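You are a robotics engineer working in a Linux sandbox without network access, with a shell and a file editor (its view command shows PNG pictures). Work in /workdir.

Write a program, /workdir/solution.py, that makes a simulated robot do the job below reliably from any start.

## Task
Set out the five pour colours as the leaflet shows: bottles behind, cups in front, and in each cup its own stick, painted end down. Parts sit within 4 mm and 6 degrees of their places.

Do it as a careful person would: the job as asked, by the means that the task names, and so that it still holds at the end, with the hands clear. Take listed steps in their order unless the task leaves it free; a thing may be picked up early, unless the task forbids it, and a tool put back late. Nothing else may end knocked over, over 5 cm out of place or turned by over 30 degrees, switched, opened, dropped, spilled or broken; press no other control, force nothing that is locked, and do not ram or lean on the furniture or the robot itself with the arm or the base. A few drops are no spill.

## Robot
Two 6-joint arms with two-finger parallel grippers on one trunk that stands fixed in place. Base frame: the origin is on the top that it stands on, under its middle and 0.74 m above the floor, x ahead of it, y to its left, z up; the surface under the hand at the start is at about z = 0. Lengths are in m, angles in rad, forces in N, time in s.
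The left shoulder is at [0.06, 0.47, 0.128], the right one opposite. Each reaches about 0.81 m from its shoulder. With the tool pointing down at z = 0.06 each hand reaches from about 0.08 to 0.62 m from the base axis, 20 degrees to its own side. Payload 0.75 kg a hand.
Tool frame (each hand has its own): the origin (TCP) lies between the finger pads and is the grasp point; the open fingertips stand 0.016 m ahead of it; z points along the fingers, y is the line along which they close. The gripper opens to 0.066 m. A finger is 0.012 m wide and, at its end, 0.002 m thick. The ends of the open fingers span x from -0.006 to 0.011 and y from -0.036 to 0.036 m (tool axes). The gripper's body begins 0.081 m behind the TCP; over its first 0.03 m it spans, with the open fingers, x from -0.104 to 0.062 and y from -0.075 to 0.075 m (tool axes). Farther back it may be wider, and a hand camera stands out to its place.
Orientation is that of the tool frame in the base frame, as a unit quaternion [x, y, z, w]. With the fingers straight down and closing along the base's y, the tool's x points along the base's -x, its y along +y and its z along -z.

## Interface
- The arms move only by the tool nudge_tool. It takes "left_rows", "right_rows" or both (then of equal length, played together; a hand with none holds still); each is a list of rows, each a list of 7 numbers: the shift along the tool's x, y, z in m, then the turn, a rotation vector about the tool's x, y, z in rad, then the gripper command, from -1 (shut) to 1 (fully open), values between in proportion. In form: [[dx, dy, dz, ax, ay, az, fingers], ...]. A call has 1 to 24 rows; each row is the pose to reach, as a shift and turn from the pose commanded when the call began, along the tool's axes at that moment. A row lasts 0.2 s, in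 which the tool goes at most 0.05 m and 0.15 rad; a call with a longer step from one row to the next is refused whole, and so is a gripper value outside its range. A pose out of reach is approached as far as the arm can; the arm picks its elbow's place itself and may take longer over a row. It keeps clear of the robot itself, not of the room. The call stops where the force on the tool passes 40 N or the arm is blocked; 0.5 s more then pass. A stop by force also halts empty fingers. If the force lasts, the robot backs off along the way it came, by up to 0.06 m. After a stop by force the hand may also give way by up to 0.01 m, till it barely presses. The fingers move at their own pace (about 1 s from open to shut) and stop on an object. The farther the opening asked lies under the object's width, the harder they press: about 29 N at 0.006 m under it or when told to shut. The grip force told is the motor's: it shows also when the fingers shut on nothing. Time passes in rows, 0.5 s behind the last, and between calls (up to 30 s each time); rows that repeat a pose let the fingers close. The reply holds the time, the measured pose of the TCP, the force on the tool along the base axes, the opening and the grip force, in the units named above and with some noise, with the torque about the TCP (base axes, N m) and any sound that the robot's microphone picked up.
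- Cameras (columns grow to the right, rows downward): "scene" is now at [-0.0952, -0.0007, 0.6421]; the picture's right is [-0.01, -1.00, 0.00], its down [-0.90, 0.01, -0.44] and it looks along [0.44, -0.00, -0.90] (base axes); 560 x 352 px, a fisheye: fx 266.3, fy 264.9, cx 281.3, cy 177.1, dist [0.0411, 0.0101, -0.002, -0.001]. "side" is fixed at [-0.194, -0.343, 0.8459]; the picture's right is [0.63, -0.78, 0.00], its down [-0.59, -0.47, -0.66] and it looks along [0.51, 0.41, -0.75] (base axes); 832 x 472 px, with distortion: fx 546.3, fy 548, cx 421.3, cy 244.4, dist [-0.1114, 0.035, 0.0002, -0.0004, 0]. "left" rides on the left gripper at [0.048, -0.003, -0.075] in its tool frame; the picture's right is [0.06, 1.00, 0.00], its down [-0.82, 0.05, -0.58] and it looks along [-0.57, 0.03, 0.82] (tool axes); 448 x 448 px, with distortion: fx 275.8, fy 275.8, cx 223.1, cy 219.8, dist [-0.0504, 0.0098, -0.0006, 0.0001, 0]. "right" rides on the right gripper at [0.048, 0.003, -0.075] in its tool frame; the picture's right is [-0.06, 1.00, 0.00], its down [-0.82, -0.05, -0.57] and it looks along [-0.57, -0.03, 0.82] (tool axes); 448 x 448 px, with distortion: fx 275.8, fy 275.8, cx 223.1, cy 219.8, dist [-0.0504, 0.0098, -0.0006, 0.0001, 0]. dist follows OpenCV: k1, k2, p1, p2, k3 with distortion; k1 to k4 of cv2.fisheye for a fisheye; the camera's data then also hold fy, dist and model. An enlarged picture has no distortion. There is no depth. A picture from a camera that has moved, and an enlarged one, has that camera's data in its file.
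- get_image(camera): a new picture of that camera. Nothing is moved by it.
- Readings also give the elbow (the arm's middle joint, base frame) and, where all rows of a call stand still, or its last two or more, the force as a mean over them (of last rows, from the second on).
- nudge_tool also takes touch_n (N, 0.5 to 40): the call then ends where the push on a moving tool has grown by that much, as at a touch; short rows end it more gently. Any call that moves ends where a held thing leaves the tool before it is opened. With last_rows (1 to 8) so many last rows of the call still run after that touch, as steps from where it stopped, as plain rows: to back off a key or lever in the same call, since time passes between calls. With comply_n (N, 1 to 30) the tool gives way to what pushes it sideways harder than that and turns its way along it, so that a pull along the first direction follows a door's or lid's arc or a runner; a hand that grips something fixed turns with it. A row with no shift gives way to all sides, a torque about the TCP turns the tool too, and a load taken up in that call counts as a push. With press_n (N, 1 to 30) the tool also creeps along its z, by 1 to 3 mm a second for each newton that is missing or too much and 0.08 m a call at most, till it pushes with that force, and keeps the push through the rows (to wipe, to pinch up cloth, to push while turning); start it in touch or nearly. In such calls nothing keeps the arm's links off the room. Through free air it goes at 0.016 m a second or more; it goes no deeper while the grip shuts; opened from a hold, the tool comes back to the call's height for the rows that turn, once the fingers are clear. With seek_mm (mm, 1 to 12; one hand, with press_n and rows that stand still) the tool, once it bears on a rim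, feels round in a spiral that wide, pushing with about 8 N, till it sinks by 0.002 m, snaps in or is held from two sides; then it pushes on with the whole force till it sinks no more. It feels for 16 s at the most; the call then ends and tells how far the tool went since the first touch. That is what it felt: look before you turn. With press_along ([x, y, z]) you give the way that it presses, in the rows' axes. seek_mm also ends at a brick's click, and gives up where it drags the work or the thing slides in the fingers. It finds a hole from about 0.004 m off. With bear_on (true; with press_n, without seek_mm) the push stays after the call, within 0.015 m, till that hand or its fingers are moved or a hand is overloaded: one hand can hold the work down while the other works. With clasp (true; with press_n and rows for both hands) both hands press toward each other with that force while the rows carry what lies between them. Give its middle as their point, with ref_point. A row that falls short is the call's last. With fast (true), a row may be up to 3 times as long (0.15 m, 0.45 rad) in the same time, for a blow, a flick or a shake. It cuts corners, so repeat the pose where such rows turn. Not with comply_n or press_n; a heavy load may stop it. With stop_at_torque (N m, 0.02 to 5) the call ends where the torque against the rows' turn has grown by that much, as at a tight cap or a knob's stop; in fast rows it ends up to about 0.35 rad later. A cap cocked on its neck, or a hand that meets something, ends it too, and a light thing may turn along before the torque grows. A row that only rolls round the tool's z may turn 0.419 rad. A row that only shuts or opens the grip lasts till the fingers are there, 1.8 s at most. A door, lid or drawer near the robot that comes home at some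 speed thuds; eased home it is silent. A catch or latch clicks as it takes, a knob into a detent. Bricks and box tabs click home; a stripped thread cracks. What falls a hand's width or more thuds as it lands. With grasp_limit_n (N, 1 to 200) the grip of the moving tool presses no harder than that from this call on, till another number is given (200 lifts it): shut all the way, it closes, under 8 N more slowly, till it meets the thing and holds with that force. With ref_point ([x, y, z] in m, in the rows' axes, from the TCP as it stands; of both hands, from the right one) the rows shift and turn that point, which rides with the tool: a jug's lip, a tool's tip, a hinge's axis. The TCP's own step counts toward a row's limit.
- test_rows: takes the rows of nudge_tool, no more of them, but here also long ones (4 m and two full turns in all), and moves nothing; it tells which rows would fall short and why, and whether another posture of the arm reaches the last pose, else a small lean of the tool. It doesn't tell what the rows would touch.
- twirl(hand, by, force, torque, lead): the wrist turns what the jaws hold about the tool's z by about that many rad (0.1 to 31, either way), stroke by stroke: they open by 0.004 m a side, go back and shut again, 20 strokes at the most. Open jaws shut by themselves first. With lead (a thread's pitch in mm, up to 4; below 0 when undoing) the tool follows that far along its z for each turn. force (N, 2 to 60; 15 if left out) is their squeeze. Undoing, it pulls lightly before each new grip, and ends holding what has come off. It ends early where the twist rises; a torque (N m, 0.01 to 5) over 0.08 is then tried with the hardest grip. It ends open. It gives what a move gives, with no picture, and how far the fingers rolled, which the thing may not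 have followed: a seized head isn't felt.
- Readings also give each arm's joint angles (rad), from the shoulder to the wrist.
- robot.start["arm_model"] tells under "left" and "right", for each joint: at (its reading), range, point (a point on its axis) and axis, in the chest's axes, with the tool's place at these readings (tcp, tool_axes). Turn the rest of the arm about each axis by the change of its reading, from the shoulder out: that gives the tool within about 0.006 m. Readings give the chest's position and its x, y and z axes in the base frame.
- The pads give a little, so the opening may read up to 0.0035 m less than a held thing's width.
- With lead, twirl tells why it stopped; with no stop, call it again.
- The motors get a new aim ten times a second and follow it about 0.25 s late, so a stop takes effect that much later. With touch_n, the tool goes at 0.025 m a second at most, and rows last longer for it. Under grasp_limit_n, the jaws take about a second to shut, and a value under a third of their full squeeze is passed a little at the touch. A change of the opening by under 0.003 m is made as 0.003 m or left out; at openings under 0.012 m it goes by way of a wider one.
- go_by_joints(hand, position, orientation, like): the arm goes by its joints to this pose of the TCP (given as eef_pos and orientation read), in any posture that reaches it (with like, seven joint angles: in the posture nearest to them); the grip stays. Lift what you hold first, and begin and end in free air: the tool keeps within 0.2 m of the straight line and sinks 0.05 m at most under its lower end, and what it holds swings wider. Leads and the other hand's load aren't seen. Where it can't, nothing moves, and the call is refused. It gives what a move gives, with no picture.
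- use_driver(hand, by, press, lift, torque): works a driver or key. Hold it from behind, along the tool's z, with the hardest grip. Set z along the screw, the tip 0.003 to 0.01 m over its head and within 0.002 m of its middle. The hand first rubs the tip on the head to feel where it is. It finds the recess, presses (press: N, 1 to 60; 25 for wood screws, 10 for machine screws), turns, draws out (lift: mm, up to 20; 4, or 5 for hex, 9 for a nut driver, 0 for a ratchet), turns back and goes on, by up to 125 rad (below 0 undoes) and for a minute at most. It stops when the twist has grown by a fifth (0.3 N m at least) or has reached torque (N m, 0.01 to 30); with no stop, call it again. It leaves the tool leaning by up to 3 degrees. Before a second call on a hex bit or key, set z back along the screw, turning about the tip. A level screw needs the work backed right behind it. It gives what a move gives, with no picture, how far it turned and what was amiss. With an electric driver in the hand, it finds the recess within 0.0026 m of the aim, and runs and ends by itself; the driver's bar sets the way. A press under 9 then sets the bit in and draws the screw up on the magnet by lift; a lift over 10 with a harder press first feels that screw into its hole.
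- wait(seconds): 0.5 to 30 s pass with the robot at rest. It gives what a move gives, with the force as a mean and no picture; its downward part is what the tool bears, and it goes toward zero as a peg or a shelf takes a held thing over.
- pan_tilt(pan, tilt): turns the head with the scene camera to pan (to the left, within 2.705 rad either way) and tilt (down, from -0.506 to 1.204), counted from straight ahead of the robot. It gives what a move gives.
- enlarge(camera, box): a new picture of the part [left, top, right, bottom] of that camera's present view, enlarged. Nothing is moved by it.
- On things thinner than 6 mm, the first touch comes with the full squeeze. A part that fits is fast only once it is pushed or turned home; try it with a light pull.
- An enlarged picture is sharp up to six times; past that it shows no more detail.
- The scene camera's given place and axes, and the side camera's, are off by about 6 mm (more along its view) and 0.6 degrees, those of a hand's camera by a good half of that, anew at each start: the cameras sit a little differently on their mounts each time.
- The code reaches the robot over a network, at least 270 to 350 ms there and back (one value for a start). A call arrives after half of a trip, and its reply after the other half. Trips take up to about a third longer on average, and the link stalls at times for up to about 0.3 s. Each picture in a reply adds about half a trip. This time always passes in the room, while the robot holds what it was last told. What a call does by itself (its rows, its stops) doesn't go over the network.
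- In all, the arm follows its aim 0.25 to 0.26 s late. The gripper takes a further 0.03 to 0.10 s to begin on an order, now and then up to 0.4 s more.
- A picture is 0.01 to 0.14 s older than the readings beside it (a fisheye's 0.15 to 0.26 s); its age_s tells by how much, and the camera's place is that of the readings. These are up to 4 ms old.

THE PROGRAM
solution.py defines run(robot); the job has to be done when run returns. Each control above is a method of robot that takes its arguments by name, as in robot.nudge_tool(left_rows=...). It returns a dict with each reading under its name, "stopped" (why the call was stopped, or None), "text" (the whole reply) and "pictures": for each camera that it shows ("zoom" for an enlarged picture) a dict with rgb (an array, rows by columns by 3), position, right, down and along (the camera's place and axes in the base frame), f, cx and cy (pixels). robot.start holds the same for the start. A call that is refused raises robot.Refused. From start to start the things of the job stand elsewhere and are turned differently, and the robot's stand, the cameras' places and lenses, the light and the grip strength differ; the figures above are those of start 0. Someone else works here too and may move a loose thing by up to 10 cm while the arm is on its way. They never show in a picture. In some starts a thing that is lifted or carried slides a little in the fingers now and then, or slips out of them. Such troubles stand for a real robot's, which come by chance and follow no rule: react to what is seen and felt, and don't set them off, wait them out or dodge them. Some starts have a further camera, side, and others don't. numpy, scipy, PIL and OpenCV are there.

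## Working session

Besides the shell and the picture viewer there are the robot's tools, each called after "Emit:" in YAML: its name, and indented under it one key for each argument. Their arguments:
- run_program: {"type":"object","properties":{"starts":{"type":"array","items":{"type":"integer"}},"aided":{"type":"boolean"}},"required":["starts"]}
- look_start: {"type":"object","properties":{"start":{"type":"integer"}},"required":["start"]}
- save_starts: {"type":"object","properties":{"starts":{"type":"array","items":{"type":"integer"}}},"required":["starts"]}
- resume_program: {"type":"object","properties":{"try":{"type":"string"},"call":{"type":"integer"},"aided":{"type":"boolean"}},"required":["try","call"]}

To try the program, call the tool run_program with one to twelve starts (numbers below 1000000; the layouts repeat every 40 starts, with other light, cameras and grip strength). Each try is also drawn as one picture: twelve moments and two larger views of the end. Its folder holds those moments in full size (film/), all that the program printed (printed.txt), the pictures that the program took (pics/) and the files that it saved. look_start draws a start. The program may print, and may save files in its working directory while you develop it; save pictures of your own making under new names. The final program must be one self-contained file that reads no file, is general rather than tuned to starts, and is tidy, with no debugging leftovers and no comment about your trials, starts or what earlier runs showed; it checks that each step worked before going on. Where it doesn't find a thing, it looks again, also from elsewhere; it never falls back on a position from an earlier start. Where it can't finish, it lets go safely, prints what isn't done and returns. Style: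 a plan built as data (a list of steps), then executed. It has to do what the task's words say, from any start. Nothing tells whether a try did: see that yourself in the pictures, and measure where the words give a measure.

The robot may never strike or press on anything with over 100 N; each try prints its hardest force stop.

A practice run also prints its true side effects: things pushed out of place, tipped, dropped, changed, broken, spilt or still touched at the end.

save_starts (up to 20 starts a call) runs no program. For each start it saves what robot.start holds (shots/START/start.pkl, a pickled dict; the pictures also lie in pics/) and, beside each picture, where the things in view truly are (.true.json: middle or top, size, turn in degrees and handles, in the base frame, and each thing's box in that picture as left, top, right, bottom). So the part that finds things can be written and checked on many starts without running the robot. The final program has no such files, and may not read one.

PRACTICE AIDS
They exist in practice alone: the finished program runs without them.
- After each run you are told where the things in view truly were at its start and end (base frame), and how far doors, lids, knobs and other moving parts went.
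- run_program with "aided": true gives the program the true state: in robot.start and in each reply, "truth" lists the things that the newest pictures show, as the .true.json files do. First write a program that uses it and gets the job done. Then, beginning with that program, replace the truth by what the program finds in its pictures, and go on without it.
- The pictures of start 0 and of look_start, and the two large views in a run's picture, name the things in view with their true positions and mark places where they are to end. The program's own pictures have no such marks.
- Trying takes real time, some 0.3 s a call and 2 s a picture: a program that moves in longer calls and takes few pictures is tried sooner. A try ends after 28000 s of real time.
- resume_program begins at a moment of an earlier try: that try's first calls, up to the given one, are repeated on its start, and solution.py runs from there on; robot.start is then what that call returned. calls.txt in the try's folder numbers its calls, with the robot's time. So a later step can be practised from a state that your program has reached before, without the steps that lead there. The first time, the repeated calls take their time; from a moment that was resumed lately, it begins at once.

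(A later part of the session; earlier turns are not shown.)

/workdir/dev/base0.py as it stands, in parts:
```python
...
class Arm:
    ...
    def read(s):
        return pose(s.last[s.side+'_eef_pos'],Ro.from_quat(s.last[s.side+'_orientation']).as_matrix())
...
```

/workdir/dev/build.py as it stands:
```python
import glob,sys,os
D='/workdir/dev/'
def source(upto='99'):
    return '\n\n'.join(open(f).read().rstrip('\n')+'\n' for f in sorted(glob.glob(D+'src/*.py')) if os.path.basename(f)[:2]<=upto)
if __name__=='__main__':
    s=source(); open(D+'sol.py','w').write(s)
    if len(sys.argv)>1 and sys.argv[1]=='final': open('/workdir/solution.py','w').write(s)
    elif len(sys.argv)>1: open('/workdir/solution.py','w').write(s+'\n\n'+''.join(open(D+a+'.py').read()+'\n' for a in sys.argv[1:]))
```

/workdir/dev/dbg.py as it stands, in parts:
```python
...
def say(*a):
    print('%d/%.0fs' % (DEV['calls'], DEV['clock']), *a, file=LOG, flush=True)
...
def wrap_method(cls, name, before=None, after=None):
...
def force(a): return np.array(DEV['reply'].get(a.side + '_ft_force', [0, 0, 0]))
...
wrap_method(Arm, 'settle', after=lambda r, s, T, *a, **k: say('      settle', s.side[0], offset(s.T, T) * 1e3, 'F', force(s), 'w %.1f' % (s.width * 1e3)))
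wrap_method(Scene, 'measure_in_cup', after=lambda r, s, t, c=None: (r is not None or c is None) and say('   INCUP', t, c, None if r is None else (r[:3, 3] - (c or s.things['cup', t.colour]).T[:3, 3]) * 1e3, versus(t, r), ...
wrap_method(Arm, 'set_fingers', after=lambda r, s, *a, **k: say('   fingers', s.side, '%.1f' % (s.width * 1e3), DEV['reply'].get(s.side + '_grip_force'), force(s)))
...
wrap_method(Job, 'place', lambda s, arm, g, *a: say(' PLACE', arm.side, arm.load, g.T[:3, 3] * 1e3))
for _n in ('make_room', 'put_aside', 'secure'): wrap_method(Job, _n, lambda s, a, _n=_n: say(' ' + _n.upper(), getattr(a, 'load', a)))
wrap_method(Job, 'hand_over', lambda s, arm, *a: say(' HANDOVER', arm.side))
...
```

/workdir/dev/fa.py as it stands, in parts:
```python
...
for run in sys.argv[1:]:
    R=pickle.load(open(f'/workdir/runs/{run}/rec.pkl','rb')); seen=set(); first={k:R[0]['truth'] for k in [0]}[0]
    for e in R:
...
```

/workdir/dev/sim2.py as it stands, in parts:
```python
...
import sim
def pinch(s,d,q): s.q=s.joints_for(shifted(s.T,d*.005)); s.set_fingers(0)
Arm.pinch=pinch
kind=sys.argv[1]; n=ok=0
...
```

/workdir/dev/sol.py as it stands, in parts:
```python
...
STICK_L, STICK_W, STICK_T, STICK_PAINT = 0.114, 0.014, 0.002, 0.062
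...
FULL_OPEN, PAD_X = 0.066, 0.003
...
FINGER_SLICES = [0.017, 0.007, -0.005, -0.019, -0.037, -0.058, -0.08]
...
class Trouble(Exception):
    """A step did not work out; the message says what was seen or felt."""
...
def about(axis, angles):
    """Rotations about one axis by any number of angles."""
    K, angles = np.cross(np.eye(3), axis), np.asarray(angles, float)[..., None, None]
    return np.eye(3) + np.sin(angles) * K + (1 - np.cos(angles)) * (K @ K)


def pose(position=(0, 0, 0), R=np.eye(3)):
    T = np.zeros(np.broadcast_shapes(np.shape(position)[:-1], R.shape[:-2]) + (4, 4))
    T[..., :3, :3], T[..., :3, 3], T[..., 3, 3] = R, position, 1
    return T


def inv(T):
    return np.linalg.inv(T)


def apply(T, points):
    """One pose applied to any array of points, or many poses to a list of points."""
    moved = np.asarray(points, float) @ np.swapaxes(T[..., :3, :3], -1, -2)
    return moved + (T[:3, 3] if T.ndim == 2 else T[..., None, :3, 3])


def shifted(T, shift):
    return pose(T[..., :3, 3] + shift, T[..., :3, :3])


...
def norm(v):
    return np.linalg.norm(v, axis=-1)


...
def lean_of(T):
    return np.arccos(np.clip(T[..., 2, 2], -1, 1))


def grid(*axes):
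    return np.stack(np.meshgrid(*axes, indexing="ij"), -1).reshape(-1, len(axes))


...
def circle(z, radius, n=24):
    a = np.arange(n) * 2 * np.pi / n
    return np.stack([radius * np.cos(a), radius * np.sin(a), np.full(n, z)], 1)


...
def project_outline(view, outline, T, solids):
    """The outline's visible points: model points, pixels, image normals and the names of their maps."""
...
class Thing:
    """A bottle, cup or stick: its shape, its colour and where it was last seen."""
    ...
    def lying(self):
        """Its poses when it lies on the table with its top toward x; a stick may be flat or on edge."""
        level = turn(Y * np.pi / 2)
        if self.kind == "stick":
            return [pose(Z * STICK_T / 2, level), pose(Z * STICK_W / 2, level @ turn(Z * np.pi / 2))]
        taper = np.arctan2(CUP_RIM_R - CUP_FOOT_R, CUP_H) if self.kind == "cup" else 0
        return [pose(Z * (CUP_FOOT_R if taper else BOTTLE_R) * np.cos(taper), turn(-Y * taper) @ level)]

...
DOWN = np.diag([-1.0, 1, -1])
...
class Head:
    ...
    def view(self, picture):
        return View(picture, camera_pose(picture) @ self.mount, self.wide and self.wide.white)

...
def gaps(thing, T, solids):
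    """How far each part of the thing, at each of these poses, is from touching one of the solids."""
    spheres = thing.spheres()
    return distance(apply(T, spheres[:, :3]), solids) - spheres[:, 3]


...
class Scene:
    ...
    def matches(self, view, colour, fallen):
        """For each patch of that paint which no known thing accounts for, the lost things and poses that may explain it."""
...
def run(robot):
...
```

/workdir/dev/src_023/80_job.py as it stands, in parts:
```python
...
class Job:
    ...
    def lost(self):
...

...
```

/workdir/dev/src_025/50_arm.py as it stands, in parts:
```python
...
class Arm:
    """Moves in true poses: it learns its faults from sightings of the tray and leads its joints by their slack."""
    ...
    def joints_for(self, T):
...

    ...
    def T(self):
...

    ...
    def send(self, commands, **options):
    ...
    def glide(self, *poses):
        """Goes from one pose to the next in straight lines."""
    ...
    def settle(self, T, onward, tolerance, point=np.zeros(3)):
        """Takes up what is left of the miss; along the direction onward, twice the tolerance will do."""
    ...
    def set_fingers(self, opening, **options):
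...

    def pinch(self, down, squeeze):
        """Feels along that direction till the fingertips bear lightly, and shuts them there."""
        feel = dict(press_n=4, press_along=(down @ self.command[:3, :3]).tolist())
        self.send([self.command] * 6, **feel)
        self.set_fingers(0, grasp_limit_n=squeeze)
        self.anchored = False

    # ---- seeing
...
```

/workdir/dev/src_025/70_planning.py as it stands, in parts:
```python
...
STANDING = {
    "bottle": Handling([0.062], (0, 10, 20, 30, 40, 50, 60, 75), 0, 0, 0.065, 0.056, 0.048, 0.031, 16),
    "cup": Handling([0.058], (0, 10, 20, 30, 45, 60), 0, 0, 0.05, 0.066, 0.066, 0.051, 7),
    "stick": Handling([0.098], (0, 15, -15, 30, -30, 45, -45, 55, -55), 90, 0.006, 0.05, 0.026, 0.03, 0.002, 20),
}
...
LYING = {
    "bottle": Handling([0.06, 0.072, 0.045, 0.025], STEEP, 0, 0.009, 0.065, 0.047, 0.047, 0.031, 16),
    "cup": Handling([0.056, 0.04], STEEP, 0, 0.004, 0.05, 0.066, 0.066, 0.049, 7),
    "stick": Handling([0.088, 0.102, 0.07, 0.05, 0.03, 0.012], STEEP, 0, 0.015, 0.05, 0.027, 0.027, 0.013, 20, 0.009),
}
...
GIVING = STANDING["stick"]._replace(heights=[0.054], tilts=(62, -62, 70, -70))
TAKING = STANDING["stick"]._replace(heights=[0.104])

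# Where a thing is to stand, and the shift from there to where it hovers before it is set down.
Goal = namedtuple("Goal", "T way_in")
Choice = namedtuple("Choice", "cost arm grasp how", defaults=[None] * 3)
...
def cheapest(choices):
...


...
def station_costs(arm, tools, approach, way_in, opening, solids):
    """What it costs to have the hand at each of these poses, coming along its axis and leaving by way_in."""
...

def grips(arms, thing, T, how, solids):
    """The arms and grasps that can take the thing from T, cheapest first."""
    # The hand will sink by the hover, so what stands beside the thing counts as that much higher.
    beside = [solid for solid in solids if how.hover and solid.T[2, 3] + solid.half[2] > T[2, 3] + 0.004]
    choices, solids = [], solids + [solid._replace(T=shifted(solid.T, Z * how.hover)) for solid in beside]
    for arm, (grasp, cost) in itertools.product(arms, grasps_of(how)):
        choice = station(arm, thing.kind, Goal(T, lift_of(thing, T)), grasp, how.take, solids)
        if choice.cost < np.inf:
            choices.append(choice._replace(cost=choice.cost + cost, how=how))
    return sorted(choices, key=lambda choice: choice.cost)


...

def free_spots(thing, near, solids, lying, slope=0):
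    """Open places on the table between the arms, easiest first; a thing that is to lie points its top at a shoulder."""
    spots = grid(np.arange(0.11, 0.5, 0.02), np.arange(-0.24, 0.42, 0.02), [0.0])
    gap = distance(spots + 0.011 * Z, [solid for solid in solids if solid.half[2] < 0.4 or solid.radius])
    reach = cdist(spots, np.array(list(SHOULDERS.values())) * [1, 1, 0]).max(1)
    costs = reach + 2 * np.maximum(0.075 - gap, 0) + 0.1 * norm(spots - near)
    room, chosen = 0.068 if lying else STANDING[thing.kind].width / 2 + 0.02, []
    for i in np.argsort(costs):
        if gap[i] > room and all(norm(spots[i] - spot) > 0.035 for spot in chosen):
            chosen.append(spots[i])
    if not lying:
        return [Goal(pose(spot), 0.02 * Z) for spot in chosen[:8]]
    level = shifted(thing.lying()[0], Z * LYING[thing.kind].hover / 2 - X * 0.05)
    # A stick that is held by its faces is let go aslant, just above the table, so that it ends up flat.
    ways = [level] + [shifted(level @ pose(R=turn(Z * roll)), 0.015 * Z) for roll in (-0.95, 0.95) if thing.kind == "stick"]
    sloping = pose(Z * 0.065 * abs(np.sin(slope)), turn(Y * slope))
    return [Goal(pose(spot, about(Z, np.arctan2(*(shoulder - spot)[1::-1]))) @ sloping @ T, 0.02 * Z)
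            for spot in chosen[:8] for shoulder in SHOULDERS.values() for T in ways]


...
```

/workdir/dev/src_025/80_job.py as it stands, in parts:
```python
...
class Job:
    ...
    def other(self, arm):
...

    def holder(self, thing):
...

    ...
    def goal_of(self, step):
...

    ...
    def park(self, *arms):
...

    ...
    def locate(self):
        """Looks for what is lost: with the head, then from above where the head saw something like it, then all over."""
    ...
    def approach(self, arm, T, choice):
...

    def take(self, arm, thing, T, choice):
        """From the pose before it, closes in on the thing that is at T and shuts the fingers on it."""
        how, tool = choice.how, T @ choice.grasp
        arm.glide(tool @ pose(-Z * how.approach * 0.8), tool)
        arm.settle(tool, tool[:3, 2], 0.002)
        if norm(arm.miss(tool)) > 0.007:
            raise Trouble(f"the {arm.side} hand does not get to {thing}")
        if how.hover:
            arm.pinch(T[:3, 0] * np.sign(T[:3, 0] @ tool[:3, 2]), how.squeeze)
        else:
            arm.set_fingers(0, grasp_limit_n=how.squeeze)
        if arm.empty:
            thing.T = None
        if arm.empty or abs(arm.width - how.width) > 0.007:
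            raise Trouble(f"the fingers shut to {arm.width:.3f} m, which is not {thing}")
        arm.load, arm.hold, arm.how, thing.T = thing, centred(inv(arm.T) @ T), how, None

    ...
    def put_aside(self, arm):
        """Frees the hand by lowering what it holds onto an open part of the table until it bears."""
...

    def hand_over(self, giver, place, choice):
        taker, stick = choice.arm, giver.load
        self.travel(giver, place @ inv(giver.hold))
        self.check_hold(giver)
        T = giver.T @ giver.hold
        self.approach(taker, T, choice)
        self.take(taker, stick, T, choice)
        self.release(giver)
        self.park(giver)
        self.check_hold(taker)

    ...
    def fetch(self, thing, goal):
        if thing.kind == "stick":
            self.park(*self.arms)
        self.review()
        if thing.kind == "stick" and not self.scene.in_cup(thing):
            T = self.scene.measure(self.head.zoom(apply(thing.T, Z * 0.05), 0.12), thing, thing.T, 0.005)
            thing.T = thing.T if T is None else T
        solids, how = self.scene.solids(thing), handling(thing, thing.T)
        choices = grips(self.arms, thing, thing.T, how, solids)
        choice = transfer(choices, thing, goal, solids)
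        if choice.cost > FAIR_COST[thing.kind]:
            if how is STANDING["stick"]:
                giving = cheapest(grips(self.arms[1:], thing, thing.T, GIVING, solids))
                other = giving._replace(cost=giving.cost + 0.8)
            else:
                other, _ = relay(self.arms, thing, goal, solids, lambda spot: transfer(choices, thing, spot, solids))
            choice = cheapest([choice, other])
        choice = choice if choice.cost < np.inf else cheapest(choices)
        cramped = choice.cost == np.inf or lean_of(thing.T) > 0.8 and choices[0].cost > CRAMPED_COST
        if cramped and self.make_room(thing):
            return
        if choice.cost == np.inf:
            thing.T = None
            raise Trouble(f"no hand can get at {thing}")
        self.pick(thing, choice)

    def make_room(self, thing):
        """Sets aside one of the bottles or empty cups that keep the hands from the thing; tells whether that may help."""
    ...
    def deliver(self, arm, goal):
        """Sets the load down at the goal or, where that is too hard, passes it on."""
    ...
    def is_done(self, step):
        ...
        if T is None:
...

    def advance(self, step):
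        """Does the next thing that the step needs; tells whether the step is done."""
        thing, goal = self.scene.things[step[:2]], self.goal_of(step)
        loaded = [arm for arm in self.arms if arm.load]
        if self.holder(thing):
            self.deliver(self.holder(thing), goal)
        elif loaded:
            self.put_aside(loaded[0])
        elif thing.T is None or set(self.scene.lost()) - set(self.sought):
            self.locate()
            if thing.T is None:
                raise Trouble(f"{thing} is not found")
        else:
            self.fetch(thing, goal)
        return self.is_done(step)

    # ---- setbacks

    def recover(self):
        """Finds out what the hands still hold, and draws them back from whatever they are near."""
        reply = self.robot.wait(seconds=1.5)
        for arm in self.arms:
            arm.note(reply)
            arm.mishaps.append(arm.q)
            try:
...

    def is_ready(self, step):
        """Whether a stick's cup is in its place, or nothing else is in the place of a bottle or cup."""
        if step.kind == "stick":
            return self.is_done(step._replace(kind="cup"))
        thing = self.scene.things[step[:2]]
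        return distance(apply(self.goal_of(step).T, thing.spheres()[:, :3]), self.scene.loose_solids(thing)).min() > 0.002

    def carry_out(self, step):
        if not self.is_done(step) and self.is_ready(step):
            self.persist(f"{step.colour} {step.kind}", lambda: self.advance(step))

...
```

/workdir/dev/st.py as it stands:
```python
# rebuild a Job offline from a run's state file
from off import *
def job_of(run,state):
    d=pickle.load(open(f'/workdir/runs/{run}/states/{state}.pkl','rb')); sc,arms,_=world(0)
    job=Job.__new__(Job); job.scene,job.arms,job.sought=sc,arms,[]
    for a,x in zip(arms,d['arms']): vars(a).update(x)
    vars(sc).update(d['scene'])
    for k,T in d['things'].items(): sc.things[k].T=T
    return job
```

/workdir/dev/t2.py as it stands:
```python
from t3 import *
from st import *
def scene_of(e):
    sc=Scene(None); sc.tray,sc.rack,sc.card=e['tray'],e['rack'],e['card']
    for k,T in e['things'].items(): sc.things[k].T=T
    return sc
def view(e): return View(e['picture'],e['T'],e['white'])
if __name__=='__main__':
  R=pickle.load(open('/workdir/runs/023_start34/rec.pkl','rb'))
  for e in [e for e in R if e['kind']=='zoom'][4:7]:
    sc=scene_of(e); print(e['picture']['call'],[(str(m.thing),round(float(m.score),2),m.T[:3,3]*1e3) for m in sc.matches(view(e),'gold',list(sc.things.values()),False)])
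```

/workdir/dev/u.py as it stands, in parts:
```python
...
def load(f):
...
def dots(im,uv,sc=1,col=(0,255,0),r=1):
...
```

View /workdir/dev/m.png

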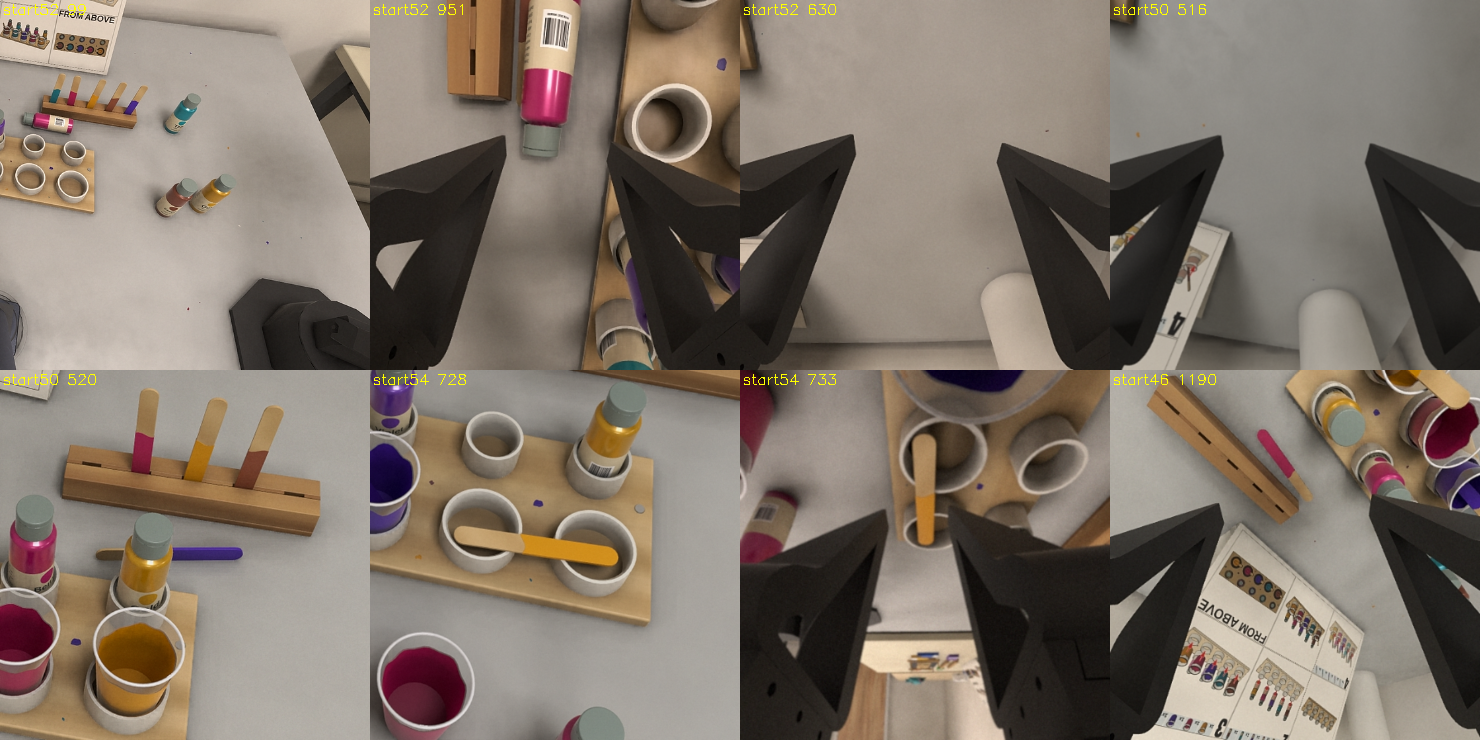

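```bash
cd /workdir/dev; cat > w1.py <<'E'
from t2 import *
import sol
ims=[]
def add(run,lo,hi,key,n=2):
    R=pickle.load(open(f'/workdir/runs/{run}/rec.pkl','rb'))
    es=[e for e in R if e['kind']=='look' and lo<=e['picture']['call']<=hi]
    for e in es[:n]:
        sc=scene_of(e); v=view(e); t=e['truth'][key]
        ms=sorted(sc.matches(v,key[1],True),key=lambda m:-m.score)[:2]
        print(run,e['picture']['call'],[(round(float(m.score),2),(apply(m.T,Z*.057)-apply(e['C'],t['centre']))*1e3,round(float(np.degrees(lean_of(m.T))))) for m in ms])
        im=bgr(v)
        for m in ms[:1]: dots(im,project_outline(v,m.thing.outline,m.T,[])[1])
        im=cv2.resize(im,(370,370)); cv2.putText(im,'%s %d'%(run[-7:],e['picture']['call']),(2,14),0,.5,(0,255,255)); ims.append(im)
add('025_start52',570,632,('stick','copper')); add('025_start50',454,518,('stick','violet')); add('025_start46',600,1200,('stick','berry'),0)
add('025_start50',521,580,('stick','violet')); add('025_start52',937,945,('bottle','berry')); add('025_start50',338,391,('cup','copper'))
ims+=[0*ims[0]]*(-len(ims)%4); cv2.imwrite('m.png',np.concatenate([np.concatenate(ims[i:i+4],1) for i in range(0,len(ims),4)]))
E
python3 w1.py
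```

```text
025_start52 610 [(0.43, array([ -8.7, -19.3,  31.2]), 124), (0.39, array([-2.2, -1.1,  3.5]), 90)]
025_start52 612 [(0.43, array([-0.5,  0.3, -0.5]), 90), (0.35, array([0.1, 0.5, 5.8]), 90)]
025_start50 494 [(0.46, array([2.1, 0.6, 0.1]), 90), (0.39, array([ 10.8, -46.9,  -0.7]), 90)]
025_start50 496 [(0.5, array([ 1.6, -0.4, -1.1]), 90), (0.48, array([ 1.4, -0.8, -0.5]), 93)]
025_start50 556 [(0.46, array([ 2.8,  0.3, -0.6]), 90), (0.42, array([ 1.9, -1. ,  4.1]), 93)]
025_start50 558 [(0.44, array([ 2.3,  1.5, -0.7]), 90), (0.4, array([ 0.6, -0.6,  1. ]), 94)]
025_start50 363 [(0.46, array([-12.9,  10.4,   9.6]), 49), (0.46, array([-13. ,  10.4,  10. ]), 49)]
025_start50 368 []
```

View /workdir/dev/m.png

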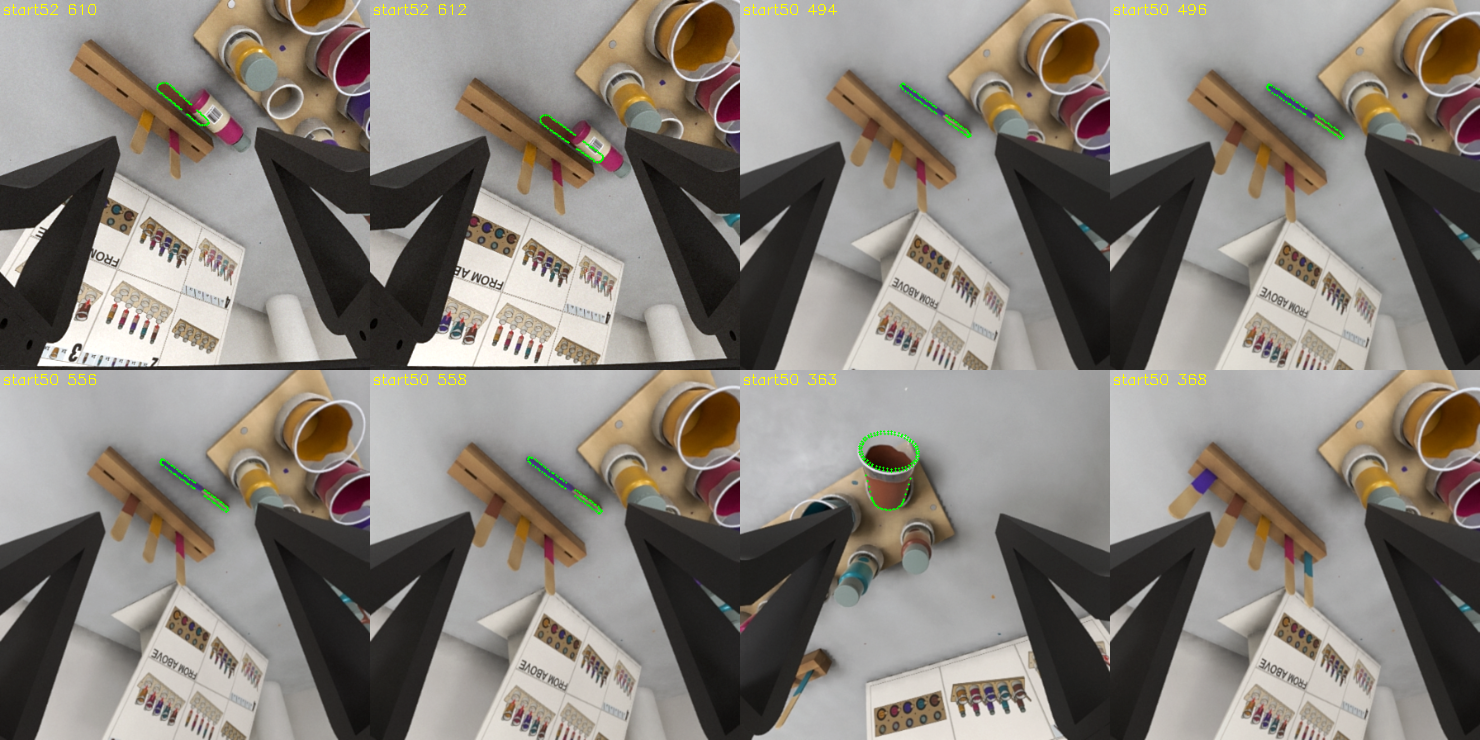

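```bash
cd /workdir/dev; python3 - <<'E'
def rep(f,a,b):
    f='src/'+f; s=open(f).read(); assert s.count(a)==1,(f,a,s.count(a)); open(f,'w').write(s.replace(a,b))
rep('50_arm.py','''    def pinch(self, down, squeeze):
        """Feels along that direction till the fingertips bear lightly, and shuts them there."""
        feel = dict(press_n=4, press_along=(down @ self.command[:3, :3]).tolist())
        self.send([self.command] * 6, **feel)
        self.set_fingers(0, grasp_limit_n=squeeze)
        self.anchored = False
''','''    def bear(self, down, shift=np.zeros(3)):
        """Feels along that direction till the fingertips bear lightly, and keeps that push through the shift."""
        way = np.linspace(0 * shift, shift, 6 + int(norm(shift) / 0.006))
        self.send(shifted(self.command, way), press_n=4, press_along=(down @ self.command[:3, :3]).tolist())
        self.anchored = False
''')
rep('80_job.py','''            arm.pinch(T[:3, 0] * np.sign(T[:3, 0] @ tool[:3, 2]), how.squeeze)
        else:
            arm.set_fingers(0, grasp_limit_n=how.squeeze)
''','''            arm.bear(T[:3, 0] * np.sign(T[:3, 0] @ tool[:3, 2]))
        arm.set_fingers(0, grasp_limit_n=how.squeeze)
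''')
rep('70_planning.py','''0.009, 0.065, 0.047, 0.047, 0.031, 16)''','''0.009, 0.065, 0.043, 0.047, 0.031, 16)''')
rep('70_planning.py','''TAKING = STANDING["stick"]._replace(heights=[0.104])
''','''TAKING = STANDING["stick"]._replace(heights=[0.104])
DRAGGING = LYING["stick"]._replace(take=0)
''')
rep('70_planning.py','''def grips(arms, thing, T, how, solids):
    """The arms and grasps that can take the thing from T, cheapest first."""
    # The hand will sink by the hover, so what stands beside the thing counts as that much higher.
    beside = [solid for solid in solids if how.hover and solid.T[2, 3] + solid.half[2] > T[2, 3] + 0.004]
    choices, solids = [], solids + [solid._replace(T=shifted(solid.T, Z * how.hover)) for solid in beside]
''','''def beside(T, solids):
    """The solids that rise above a thing lying at T."""
    return [solid for solid in solids if solid.T[2, 3] + solid.half[2] > T[2, 3] + 0.004]


def for_sinking(T, how, solids):
    """Where the hand is to sink from its hover, what stands beside the thing counts as that much higher."""
    return solids + [solid._replace(T=shifted(solid.T, Z * how.hover)) for solid in beside(T, solids) if how.hover]


def grips(arms, thing, T, how, solids):
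    """The arms and grasps that can take the thing from T, cheapest first."""
    choices, solids = [], for_sinking(T, how, solids)
''')
rep('70_planning.py','''def free_spots(''','''def dragging(arms, stick, solids):
    """How shut fingertips on a lying stick's middle can slide it into the open: their choice and the shift."""
    how, shifts = DRAGGING, np.concatenate([circle(0, reach, 16) for reach in (0.015, 0.03, 0.06)])
    room = gaps(stick, shifted(stick.T, np.linspace(0 * shifts, shifts, 7)), beside(stick.T, solids)).min(-1)
    gains = (np.minimum(room[-1], 0.035) - room[0] - 0.05 * norm(shifts)) * (room.min(0) > room[0] - 0.002)
    heading, tilt, roll = grid(np.arange(12) * np.pi / 6, [0, 0.35, 0.6], np.arange(8) * np.pi / 4).T
    middle = apply(stick.T, Z * STICK_L / 2) + Z * (how.hover + abs(stick.T[2, 1]) * STICK_W / 2)
    tools = pose(middle, about(Z, heading) @ about(Y, tilt) @ DOWN @ about(Z, roll)) @ pose([-PAD_X, 0, -FINGER_SLICES[0]])
    for i in [i for i in np.argsort(-gains)[:6] if gains[i] > 0.005]:
        costs = [station_costs(arm, tools, how.approach, shifts[i], 0, for_sinking(stick.T, how, solids)) + tilt for arm in arms]
        choice = cheapest(Choice(own.min(), arm, inv(stick.T) @ tools[own.argmin()], how) for arm, own in zip(arms, costs))
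        if choice.cost < np.inf:
            return choice, shifts[i]
    return Choice(np.inf), None


def free_spots(''')
rep('80_job.py','''        if cramped and self.make_room(thing):
''','''        if cramped and (self.drag(thing) or self.make_room(thing)):
''')
rep('80_job.py','''    def hand_over(self''','''    def drag(self, thing):
        """Slides a stick that lies close to something into the open; tells whether it has moved."""
        start = thing.T
        if thing.kind != "stick" or lean_of(start) < 1.4:
            return False
        choice, shift = dragging(self.arms, thing, self.scene.solids(thing))
        if choice.cost == np.inf:
            return False
        arm, tool = choice.arm, start @ choice.grasp
        self.park(self.other(arm))
        self.approach(arm, start, choice)
        thing.T = None
        arm.glide(tool)
        arm.settle(tool, Z, 0.002)
        arm.bear(-Z)
        arm.bear(-Z, shift)
        arm.glide(shifted(tool, shift), shifted(tool, shift) @ pose(-Z * choice.how.approach))
        self.locate()
        return thing.T is None or norm((thing.T - start)[:3, 3]) > 0.005

    def hand_over(self''')
s=open('src/80_job.py').read()
old=s[s.index("    def advance(self"):s.index("    # ---- setbacks")]
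ready=s[s.index("    def is_ready(self"):s.index("    def carry_out(")]
rep('80_job.py',ready,'')
rep('80_job.py',old,ready+'''    def advance(self, step):
        """Does the next thing that the step needs; tells whether the step is done, or has to wait for another."""
        thing, goal, ready = self.scene.things[step[:2]], self.goal_of(step), self.is_ready(step)
        loaded = [arm for arm in self.arms if arm.load]
        if self.holder(thing) and ready:
            self.deliver(self.holder(thing), goal)
        elif loaded:
            self.put_aside(loaded[0])
            return not ready
        elif thing.T is None or set(self.scene.lost()) - set(self.sought):
            self.locate()
            if thing.T is None:
                raise Trouble(f"{thing} is not found")
        elif ready or lean_of(thing.T) > 0.8:
            self.fetch(thing, goal)
        else:
            return True
        return self.is_done(step)

''')
s=open('sim2.py').read()
s=s.replace("def pinch(s,d,q): s.q=s.joints_for(shifted(s.T,d*.005)); s.set_fingers(0)\nArm.pinch=pinch","""def bear(s,d,shift=None):
    s.q=s.joints_for(shifted(s.T,d*.005 if shift is None else shift))
    if shift is not None:
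        k=G['key']; T=G['T0'][k]; G['T0'][k]=pose(T[:3,3]*[1,1,0]+shift,about(Z,np.arctan2(T[1,2],T[0,2])))@Thing(*k).lying()[0]; G['picks'].append('DRAG%s'%(shift[:2]*1e3).round().astype(int).tolist())
Arm.bear=bear""")
s=s.replace("    gap=(","    if 'R' in os.environ: T=pose([.455-.029-r.random()*.012,sc.rack[1,3]+r.uniform(-.1,.1),0],about(Z,np.pi/2+np.pi*r.integers(2)))@shifted(t.lying()[-1 if 'E' in os.environ else 0],-.057*X); p=T[:3,3]\n    G['key']=st[:2]\n    gap=(")
open('sim2.py','w').write(s)
s=open('dbg.py').read()
s=s.replace("('make_room', 'put_aside', 'secure')","('make_room', 'put_aside', 'secure', 'drag')")
s=s.replace("wrap_method(Scene, 'measure_in_cup'","wrap_method(Arm, 'bear', after=lambda r, s, *a: say('      bear', s.side[0], apply(s.T, [PAD_X, 0, 0.017]) * 1e3, 'F', force(s)))\nwrap_method(Scene, 'measure_in_cup'")
open('dbg.py','w').write(s)
E
python3 build.py; (R=1 timeout 500 python3 sim2.py stick 0 12 > s1.txt 2>&1 & R=1 E=1 timeout 500 python3 sim2.py stick 45 53 > s2.txt 2>&1; wait); cat s1.txt s2.txt | cut -c1-190
```

```text
0 3 at 0.42 -0.03 yaw 81 gap 1 OK t 15 DRAG[-28, -11] rs55(5.4) >0.1 ['GAP -9  fetch/drag/glide', 'GAP -3  fetch/drag/glide']
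1 0 at 0.42 -0.03 yaw 261 gap 6 OK t 16 DRAG[-23, -55] rs-78(12.7) >0.3 ['GAP -9  fetch/drag/glide', 'GAP -3  fetch/drag/glide', 'hand:']
2 3 at 0.42 -0.29 yaw 262 gap 2 OK t 32 rs90(15.2) >0.8 ['hand:']
3 3 at 0.42 -0.18 yaw 273 gap 11 OK t 5 rs90(16.5) >1.0 ['hand:']
4 4 at 0.42 0.00 yaw 325 gap 6 OK t 10 DRAG[-21, -21] rs-78(6.5) >0.4 ['GAP -11  fetch/drag/glide', 'GAP -11  fetch/drag/glide']
5 4 at 0.42 0.09 yaw 200 gap 3 OK t 17 ls105(17.4) >_2.1 rs-65(5.7) >0.3 []
6 0 at 0.41 0.03 yaw 3 gap 12 OK t 9 DRAG[-14, 6] rs90(25.0) >0.4 ['GAP -4  fetch/drag/glide', 'GAP -4  fetch/drag/glide', 'hand:']
7 3 at 0.42 -0.14 yaw 109 gap 3 OK t 17 DRAG[-42, -42] rs55(5.3) >0.1 ['GAP -9  fetch/drag/glide', 'GAP -3  fetch/drag/glide']
8 4 at 0.42 -0.10 yaw 344 gap 9 OK t 6 ls-78(13.0) >1.2 ['hand:', 'GAP -3  take/take/glide']
9 0 at 0.42 0.01 yaw 101 gap 9 OK t 21 ls105(17.4) >_2.6 ls65(5.8) >0.5 []
10 4 at 0.42 -0.04 yaw 54 gap 2 OK t 12 DRAG[-42, -42] rs55(5.4) >0.1 ['GAP -8  fetch/drag/glide', 'GAP -3  fetch/drag/glide']
11 1 at 0.42 -0.26 yaw 53 gap 8 OK t 13 DRAG[-42, -42] rs-90(14.6) >0.9 ['hand:']
12 12
45 3 at 0.42 0.03 yaw 281 gap 16 OK t 11 DRAG[-21, -21] rs65(5.4) >0.1 []
46 0 at 0.42 -0.04 yaw 230 gap 12 OK t 12 DRAG[-21, -21] rs-78(13.3) >0.3 ['hand:']
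47 1 at 0.42 -0.08 yaw 270 gap 16 OK t 33 DRAG[-21, -21] rs-55(14.3) >_4.4 rs-65(5.8) >0.5 []
48 1 at 0.42 -0.29 yaw 80 gap 12 OK t 5 rs-90(24.9) >0.9 ['hand:']
49 1 at 0.42 -0.16 yaw 209 gap 16 OK t 14 DRAG[-15, 0] rb0(0.9) >^0.1 rs78(7.3) >0.4 []
50 4 at 0.43 0.03 yaw 233 gap 7 OK t 9 DRAG[-28, -11] rs-78(6.0) >0.5 []
51 2 at 0.41 -0.12 yaw 254 gap 18 OK t 9 DRAG[-15, 0] rs45(6.1) >0.1 []
52 3 at 0.42 -0.00 yaw 92 gap 15 OK t 8 DRAG[-21, -21] rs65(5.7) >0.2 []
8 8
```

```bash
cd /workdir/runs; for s in 46 53; do grep "STEP.*stick\|CHAOS" 025_start$s/log.txt | cut -c1-80 | tail -12; ls 025_start$s/states | grep stick | sort -n | tr '\n' ' ' | cut -c1-400; echo; done
```

```text
195/447s CHAOS ('bottle', 'copper') at [182.  -97.1 104. ]
297/675s CHAOS ('cup', 'teal') at [304.9 402.8  98.4]
346/777s STEP Step(kind='stick', colour='teal', column=1) real 600
375/842s STEP Step(kind='stick', colour='violet', column=2) real 652
413/932s STEP Step(kind='stick', colour='copper', column=0) real 738
453/1030s STEP Step(kind='stick', colour='gold', column=4) real 833
481/1090s STEP Step(kind='stick', colour='berry', column=3) real 884
493/1116s CHAOS ('stick', 'berry') at [351.7 -35.9 187.6]
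634/1407s STEP Step(kind='stick', colour='berry', column=3) real 1320
840/1848s STEP Step(kind='stick', colour='berry', column=3) real 1941
1015/2219s STEP Step(kind='stick', colour='berry', column=3) real 2404
346_stick_teal.pkl 375_stick_violet.pkl 413_stick_copper.pkl 453_stick_gold.pkl 481_stick_berry.pkl 634_stick_berry.pkl 634_stick_copper.pkl 634_stick_gold.pkl 634_stick_teal.pkl 634_stick_violet.pkl 840_stick_berry.pkl 840_stick_copper.pkl 840_stick_gold.pkl 840_stick_teal.pkl 840_stick_violet.pkl 1015_stick_berry.pkl 1015_stick_copper.pkl 1015_stick_gold.pkl 1015_stick_teal.pkl 1015_stick_violet

193/436s CHAOS ('bottle', 'copper') at [ 188.9 -167.5  109.5]
339/779s CHAOS ('cup', 'violet') at [316.6 135.8 189.3]
425/994s STEP Step(kind='stick', colour='teal', column=1) real 850
438/1021s CHAOS ('stick', 'teal') at [447.7  -4.7 157.9]
485/1120s STEP Step(kind='stick', colour='violet', column=2) real 990
532/1222s STEP Step(kind='stick', colour='copper', column=0) real 1103
554/1274s CHAOS ('stick', 'copper') at [ 298.6 -113.1  167.1]
613/1412s STEP Step(kind='stick', colour='gold', column=4) real 1307
641/1471s STEP Step(kind='stick', colour='berry', column=3) real 1361
674/1532s STEP Step(kind='stick', colour='teal', column=1) real 1421
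722/1618s STEP Step(kind='stick', colour='teal', column=1) real 1570
777/1719s STEP Step(kind='stick', colour='teal', column=1) real 1719
425_stick_teal.pkl 485_stick_violet.pkl 532_stick_copper.pkl 613_stick_gold.pkl 641_stick_berry.pkl 674_stick_teal.pkl 717_stick_berry.pkl 717_stick_copper.pkl 717_stick_gold.pkl 717_stick_violet.pkl 722_stick_teal.pkl 772_stick_berry.pkl 772_stick_copper.pkl 772_stick_gold.pkl 772_stick_violet.pkl 777_stick_teal.pkl 827_stick_berry.pkl 827_stick_copper.pkl 827_stick_gold.pkl 827_stick_violet.pkl 
```

```bash
cd /workdir/dev; echo /workdir/runs/025_start53/states/485_stick_violet.pkl > resume.txt; python3 build.py dbg; sed -n '487,491p' /workdir/runs/025_start53/calls.txt; grep "^48[3-6]/" /workdir/runs/025_start53/log.txt | cut -c1-100 | tail -5
```

```text
487 1114.7 s enlarge
488 1120.2 s wait
489 1121.5 s pan_tilt
490 1121.8 s get_image
491 1122.3 s enlarge
484/1113s    fit stick_teal 58 0.85 moved [-0.1 -0.2 -0.2  4.1 -0.2  5.4] err [ 1.   0.3 -0.6] tilt 
484/1113s  MAKE_ROOM the teal stick
484/1113s TROUBLE no hand can get at the teal stick
485/1120s   RECOVERED ['None', 'None']
485/1120s STEP Step(kind='stick', colour='violet', column=2) real 990
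```

Emit:
resume_program:
  try: "025_start53"
  call: 488
  aided: true

```text
start 53: the program ran to its end; ended at 1768 s after 305 calls; force stops 0; side effects: none; picture: runs/026_start53/film.png
truly, at the start (base frame, m): sealed copper bottle middle [0.164, -0.301, 0.052], turned 107.0 degrees; copper class cup middle [0.405, 0.379, 0.035], turned -103.0 degrees; copper tipped stick middle [0.455, -0.132, 0.063], turned -90.0 degrees; sealed teal bottle middle [0.574, -0.178, 0.052], turned 33.0 degrees; teal class cup middle [0.45, 0.481, 0.035], turned -174.0 degrees; teal tipped stick middle [0.455, -0.012, 0.063], turned -90.0 degrees; sealed violet bottle middle [0.397, -0.182, 0.052], turned -104.0 degrees; violet class cup middle [0.446, 0.215, 0.035], turned 45.0 degrees; violet tipped stick middle [0.455, -0.172, 0.063], turned -90.0 degrees; sealed berry bottle middle [0.213, -0.135, 0.052], turned -107.0 degrees; berry class cup middle [0.235, 0.388, 0.035], turned 132.0 degrees; berry tipped stick middle [0.455, -0.048, 0.063], turned -90.0 degrees; sealed gold bottle middle [0.419, -0.281, 0.052], turned -85.0 degrees; gold class cup middle [0.252, 0.537, 0.035], turned 173.0 degrees; gold tipped stick middle [0.455, -0.092, 0.063], turned -90.0 degrees; colours leaflet middle [0.657, 0.246, 0.133], turned -94.0 degrees
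truly, at the end (base frame, m): sealed copper bottle middle [0.333, 0.26, 0.064], turned -137.0 degrees; copper class cup middle [0.26, 0.258, 0.047], turned -143.0 degrees; copper tipped stick middle [0.259, 0.274, 0.068], turned 2.0 degrees; sealed teal bottle middle [0.332, 0.181, 0.064], turned 95.0 degrees; teal class cup middle [0.261, 0.179, 0.047], turned 127.0 degrees; teal tipped stick middle [0.261, 0.191, 0.065], turned 178.0 degrees; sealed violet bottle middle [0.332, 0.099, 0.064], turned -13.0 degrees; violet class cup middle [0.26, 0.102, 0.047], turned -165.0 degrees; violet tipped stick middle [0.258, 0.116, 0.067], turned -175.0 degrees; sealed berry bottle middle [0.333, 0.021, 0.064], turned -108.0 degrees; berry class cup middle [0.26, 0.019, 0.047], turned 102.0 degrees; berry tipped stick middle [0.258, 0.034, 0.068], turned 6.0 degrees; sealed gold bottle middle [0.333, -0.059, 0.064], turned -65.0 degrees; gold class cup middle [0.26, -0.062, 0.047], turned 113.0 degrees; gold tipped stick middle [0.261, -0.049, 0.065], turned 179.0 degrees
teal stick: no hand can get at the teal stick
teal stick: no hand can get at the teal stick
teal stick: no hand can get at the teal stick
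teal stick: no hand can get at the teal stick
teal stick: no hand can get at the teal stick
teal stick: the right arm is at the end of its reach
calls 787 real 1332
```

```bash
cd /workdir/dev; grep "DRAG\|bear\|LOCATE\|MAKE_ROOM\|PUT_ASIDE\|TROUBLE\|PICK.*teal\|STEP\|PLACE.*teal" /workdir/runs/026_start53/log.txt | sed 's/array//; s/the //g' | cut -c1-140 | uniq | awk 'NR<9 || NR>22' | head -40;  grep -v "   fit \|learn " /workdir/runs/026_start53/log.txt | grep -B12 -m1 "end of its reach" | cut -c1-150
```

```text
486/1122s STEP Step(kind='stick', colour='teal', column=1) real 652
493/1136s   LOCATE [('teal stick', (([429.5, -11.6,   0.9]), 'err [ 0.7  0.5 -0.1] tilt 90.1/90'))]
495/1136s  DRAG teal stick
495/1136s  MAKE_ROOM teal stick
495/1136s TROUBLE no hand can get at teal stick
503/1157s   LOCATE [('teal stick', (([429.5, -11.6,   0.9]), 'err [ 0.7  0.5 -0.1] tilt 90.1/90'))]
505/1157s  DRAG teal stick
505/1157s  MAKE_ROOM teal stick
543/1242s   LOCATE [('teal stick', (([429.6, -11.6,   0.9]), 'err [ 0.7  0.6 -0.1] tilt 90.1/90'))]
584/1334s STEP Step(kind='stick', colour='copper', column=0) real 893
623/1423s STEP Step(kind='stick', colour='gold', column=4) real 987
651/1482s STEP Step(kind='stick', colour='berry', column=3) real 1044
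687/1547s STEP Step(kind='stick', colour='teal', column=1) real 1108
689/1547s  DRAG teal stick
693/1565s       bear r [428.3 -63.8   3. ] F [-2.2 -2.2  8.3]
694/1569s       bear r [ 406.1 -113.     3.1] F [5.1 6.2 7.2]
705/1592s   LOCATE [('teal stick', (([410.6, -58.9,   0.8]), 'err [ 0.6  0.2 -0.2] tilt 90.0/90'))]
707/1592s  PICK right teal stick tilt 78 cost 6.8 [410.6 -58.7   0.8] err [ 0.5  0.4 -0.2] tilt 90.0/90
713/1618s       bear r [ 398.3 -159.7    1.9] F [-2.9 -3.8 13.4]
717/1624s  PLACE right teal stick [265.5 170.6  17.9]
723/1637s TROUBLE right arm is at end of its reach
725/1642s  PLACE right teal stick [ 158.1 -129.3    5.5]
750/1688s   LOCATE [('teal stick', (([ 161. , -132.8,    0. ]), 'err [ 1.3 -0.2 -0.9] tilt 89.9/90'))]
752/1688s  PICK right teal stick tilt 78 cost 6.8 [ 161.1 -132.7   -0.2] err [ 1.1 -0.2 -0.9] tilt 89.7/90
759/1721s       bear r [142.8 -31.    1.4] F [-0.4 -1.6  9.8]
763/1726s  PLACE right teal stick [265.5 170.6  17.9]
707/1592s  PICK right the teal stick tilt 78 cost 6.8 [410.6 -58.7   0.8] err [ 0.5  0.4 -0.2] tilt 90.0/90
709/1612s    travel right [ 395.7 -176.    74.2] miss [-0.1 -0.2 -1.4 -0.4  0.  -1.8]
712/1616s       glide r [ 0.2 -0.2  0.8 -0.9 -0.6 -3.1] F [0.6 2.  2.4] w 26.9
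712/1616s       settle r [ 0.2 -0.2  0.8 -0.9 -0.6 -3.1] F [0.6 2.  2.4] w 26.9
713/1618s       bear r [ 398.3 -159.7    1.9] F [-2.9 -3.8 13.4]
714/1620s    fingers right 12.9 17.4 [-3.4 -2.   9.4]
716/1624s       glide r [-1.6 -0.4  0.5 -4.5 -1.  -0.6] F [ 1.   1.5 -3.7] w 12.9
717/1624s    hold True [  1.3  -1.3  -0.1 -14.8   2.  -13.9]
717/1624s  PLACE right the teal stick [265.5 170.6  17.9]
720/1637s    travel right [262.5 215.4 212.5] miss [ 2.6 -1.3 -5.6 -2.9  6.7 -6.9]
721/1637s    hold True [ 1.  -0.7 -0.6 29.2 -8.4  2.1]
723/1637s    hold True [ 0.7  0.   0.2 10.  -0.5  2.2]
723/1637s TROUBLE the right arm is at the end of its reach
```

```bash
cd /workdir/dev; rm -f resume.txt; ls; wc -l src/*; cat build.py; cat chaos.txt
```

```text
__pycache__
a1.py
a2.py
a3.py
a4.py
a5.py
a6.py
b1.py
b2.py
b3.py
b4.py
b5.py
ba.py
base0.py
build.py
c1.py
chaos.py
chaos.txt
dbg.py
exp1.py
exp2.py
exp3.py
exp4.py
fa.py
ff.py
fits.pkl
fo.py
fol.py
hold.py
hold2.py
hold3.py
hs.py
hs2.py
hv.py
ic.py
ic2.py
ic3.py
ic4.pkl
ic4.py
ic5.pkl
ic5.py
k0.py
lb.py
lg.sh
lk.py
lo.py
m.png
m2.png
m_bottle.png
m_cup.png
mont.py
off.py
only.py
rh.py
rh2.py
rh3.py
s1.txt
s2.txt
se.py
se2.py
se3.py
shape.py
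sim.py
sim2.py
sl.py
sm.sh
sol.py
sp.py
src
src_020
src_022
src_023
src_024
src_025
st.py
stats.py
sv.pkl
sv.py
sv2.py
sv2_0.pkl
sv2_1.pkl
sv3.py
t1.py
t2.py
t3.py
t4.py
t5.py
t6.py
tr.py
u.py
v0.py
w1.py
   176 src/10_base.py
   250 src/20_view.py
   215 src/30_shapes.py
    87 src/40_kinematics.py
   190 src/50_arm.py
   381 src/60_finding.py
   256 src/70_planning.py
   474 src/80_job.py
  2029 total
import glob,sys,os
D='/workdir/dev/'
def source(upto='99'):
    return '\n\n'.join(open(f).read().rstrip('\n')+'\n' for f in sorted(glob.glob(D+'src/*.py')) if os.path.basename(f)[:2]<=upto)
if __name__=='__main__':
    s=source(); open(D+'sol.py','w').write(s)
    if len(sys.argv)>1 and sys.argv[1]=='final': open('/workdir/solution.py','w').write(s)
    elif len(sys.argv)>1: open('/workdir/solution.py','w').write(s+'\n\n'+''.join(open(D+a+'.py').read()+'\n' for a in sys.argv[1:]))
bottle cup stick stick
```

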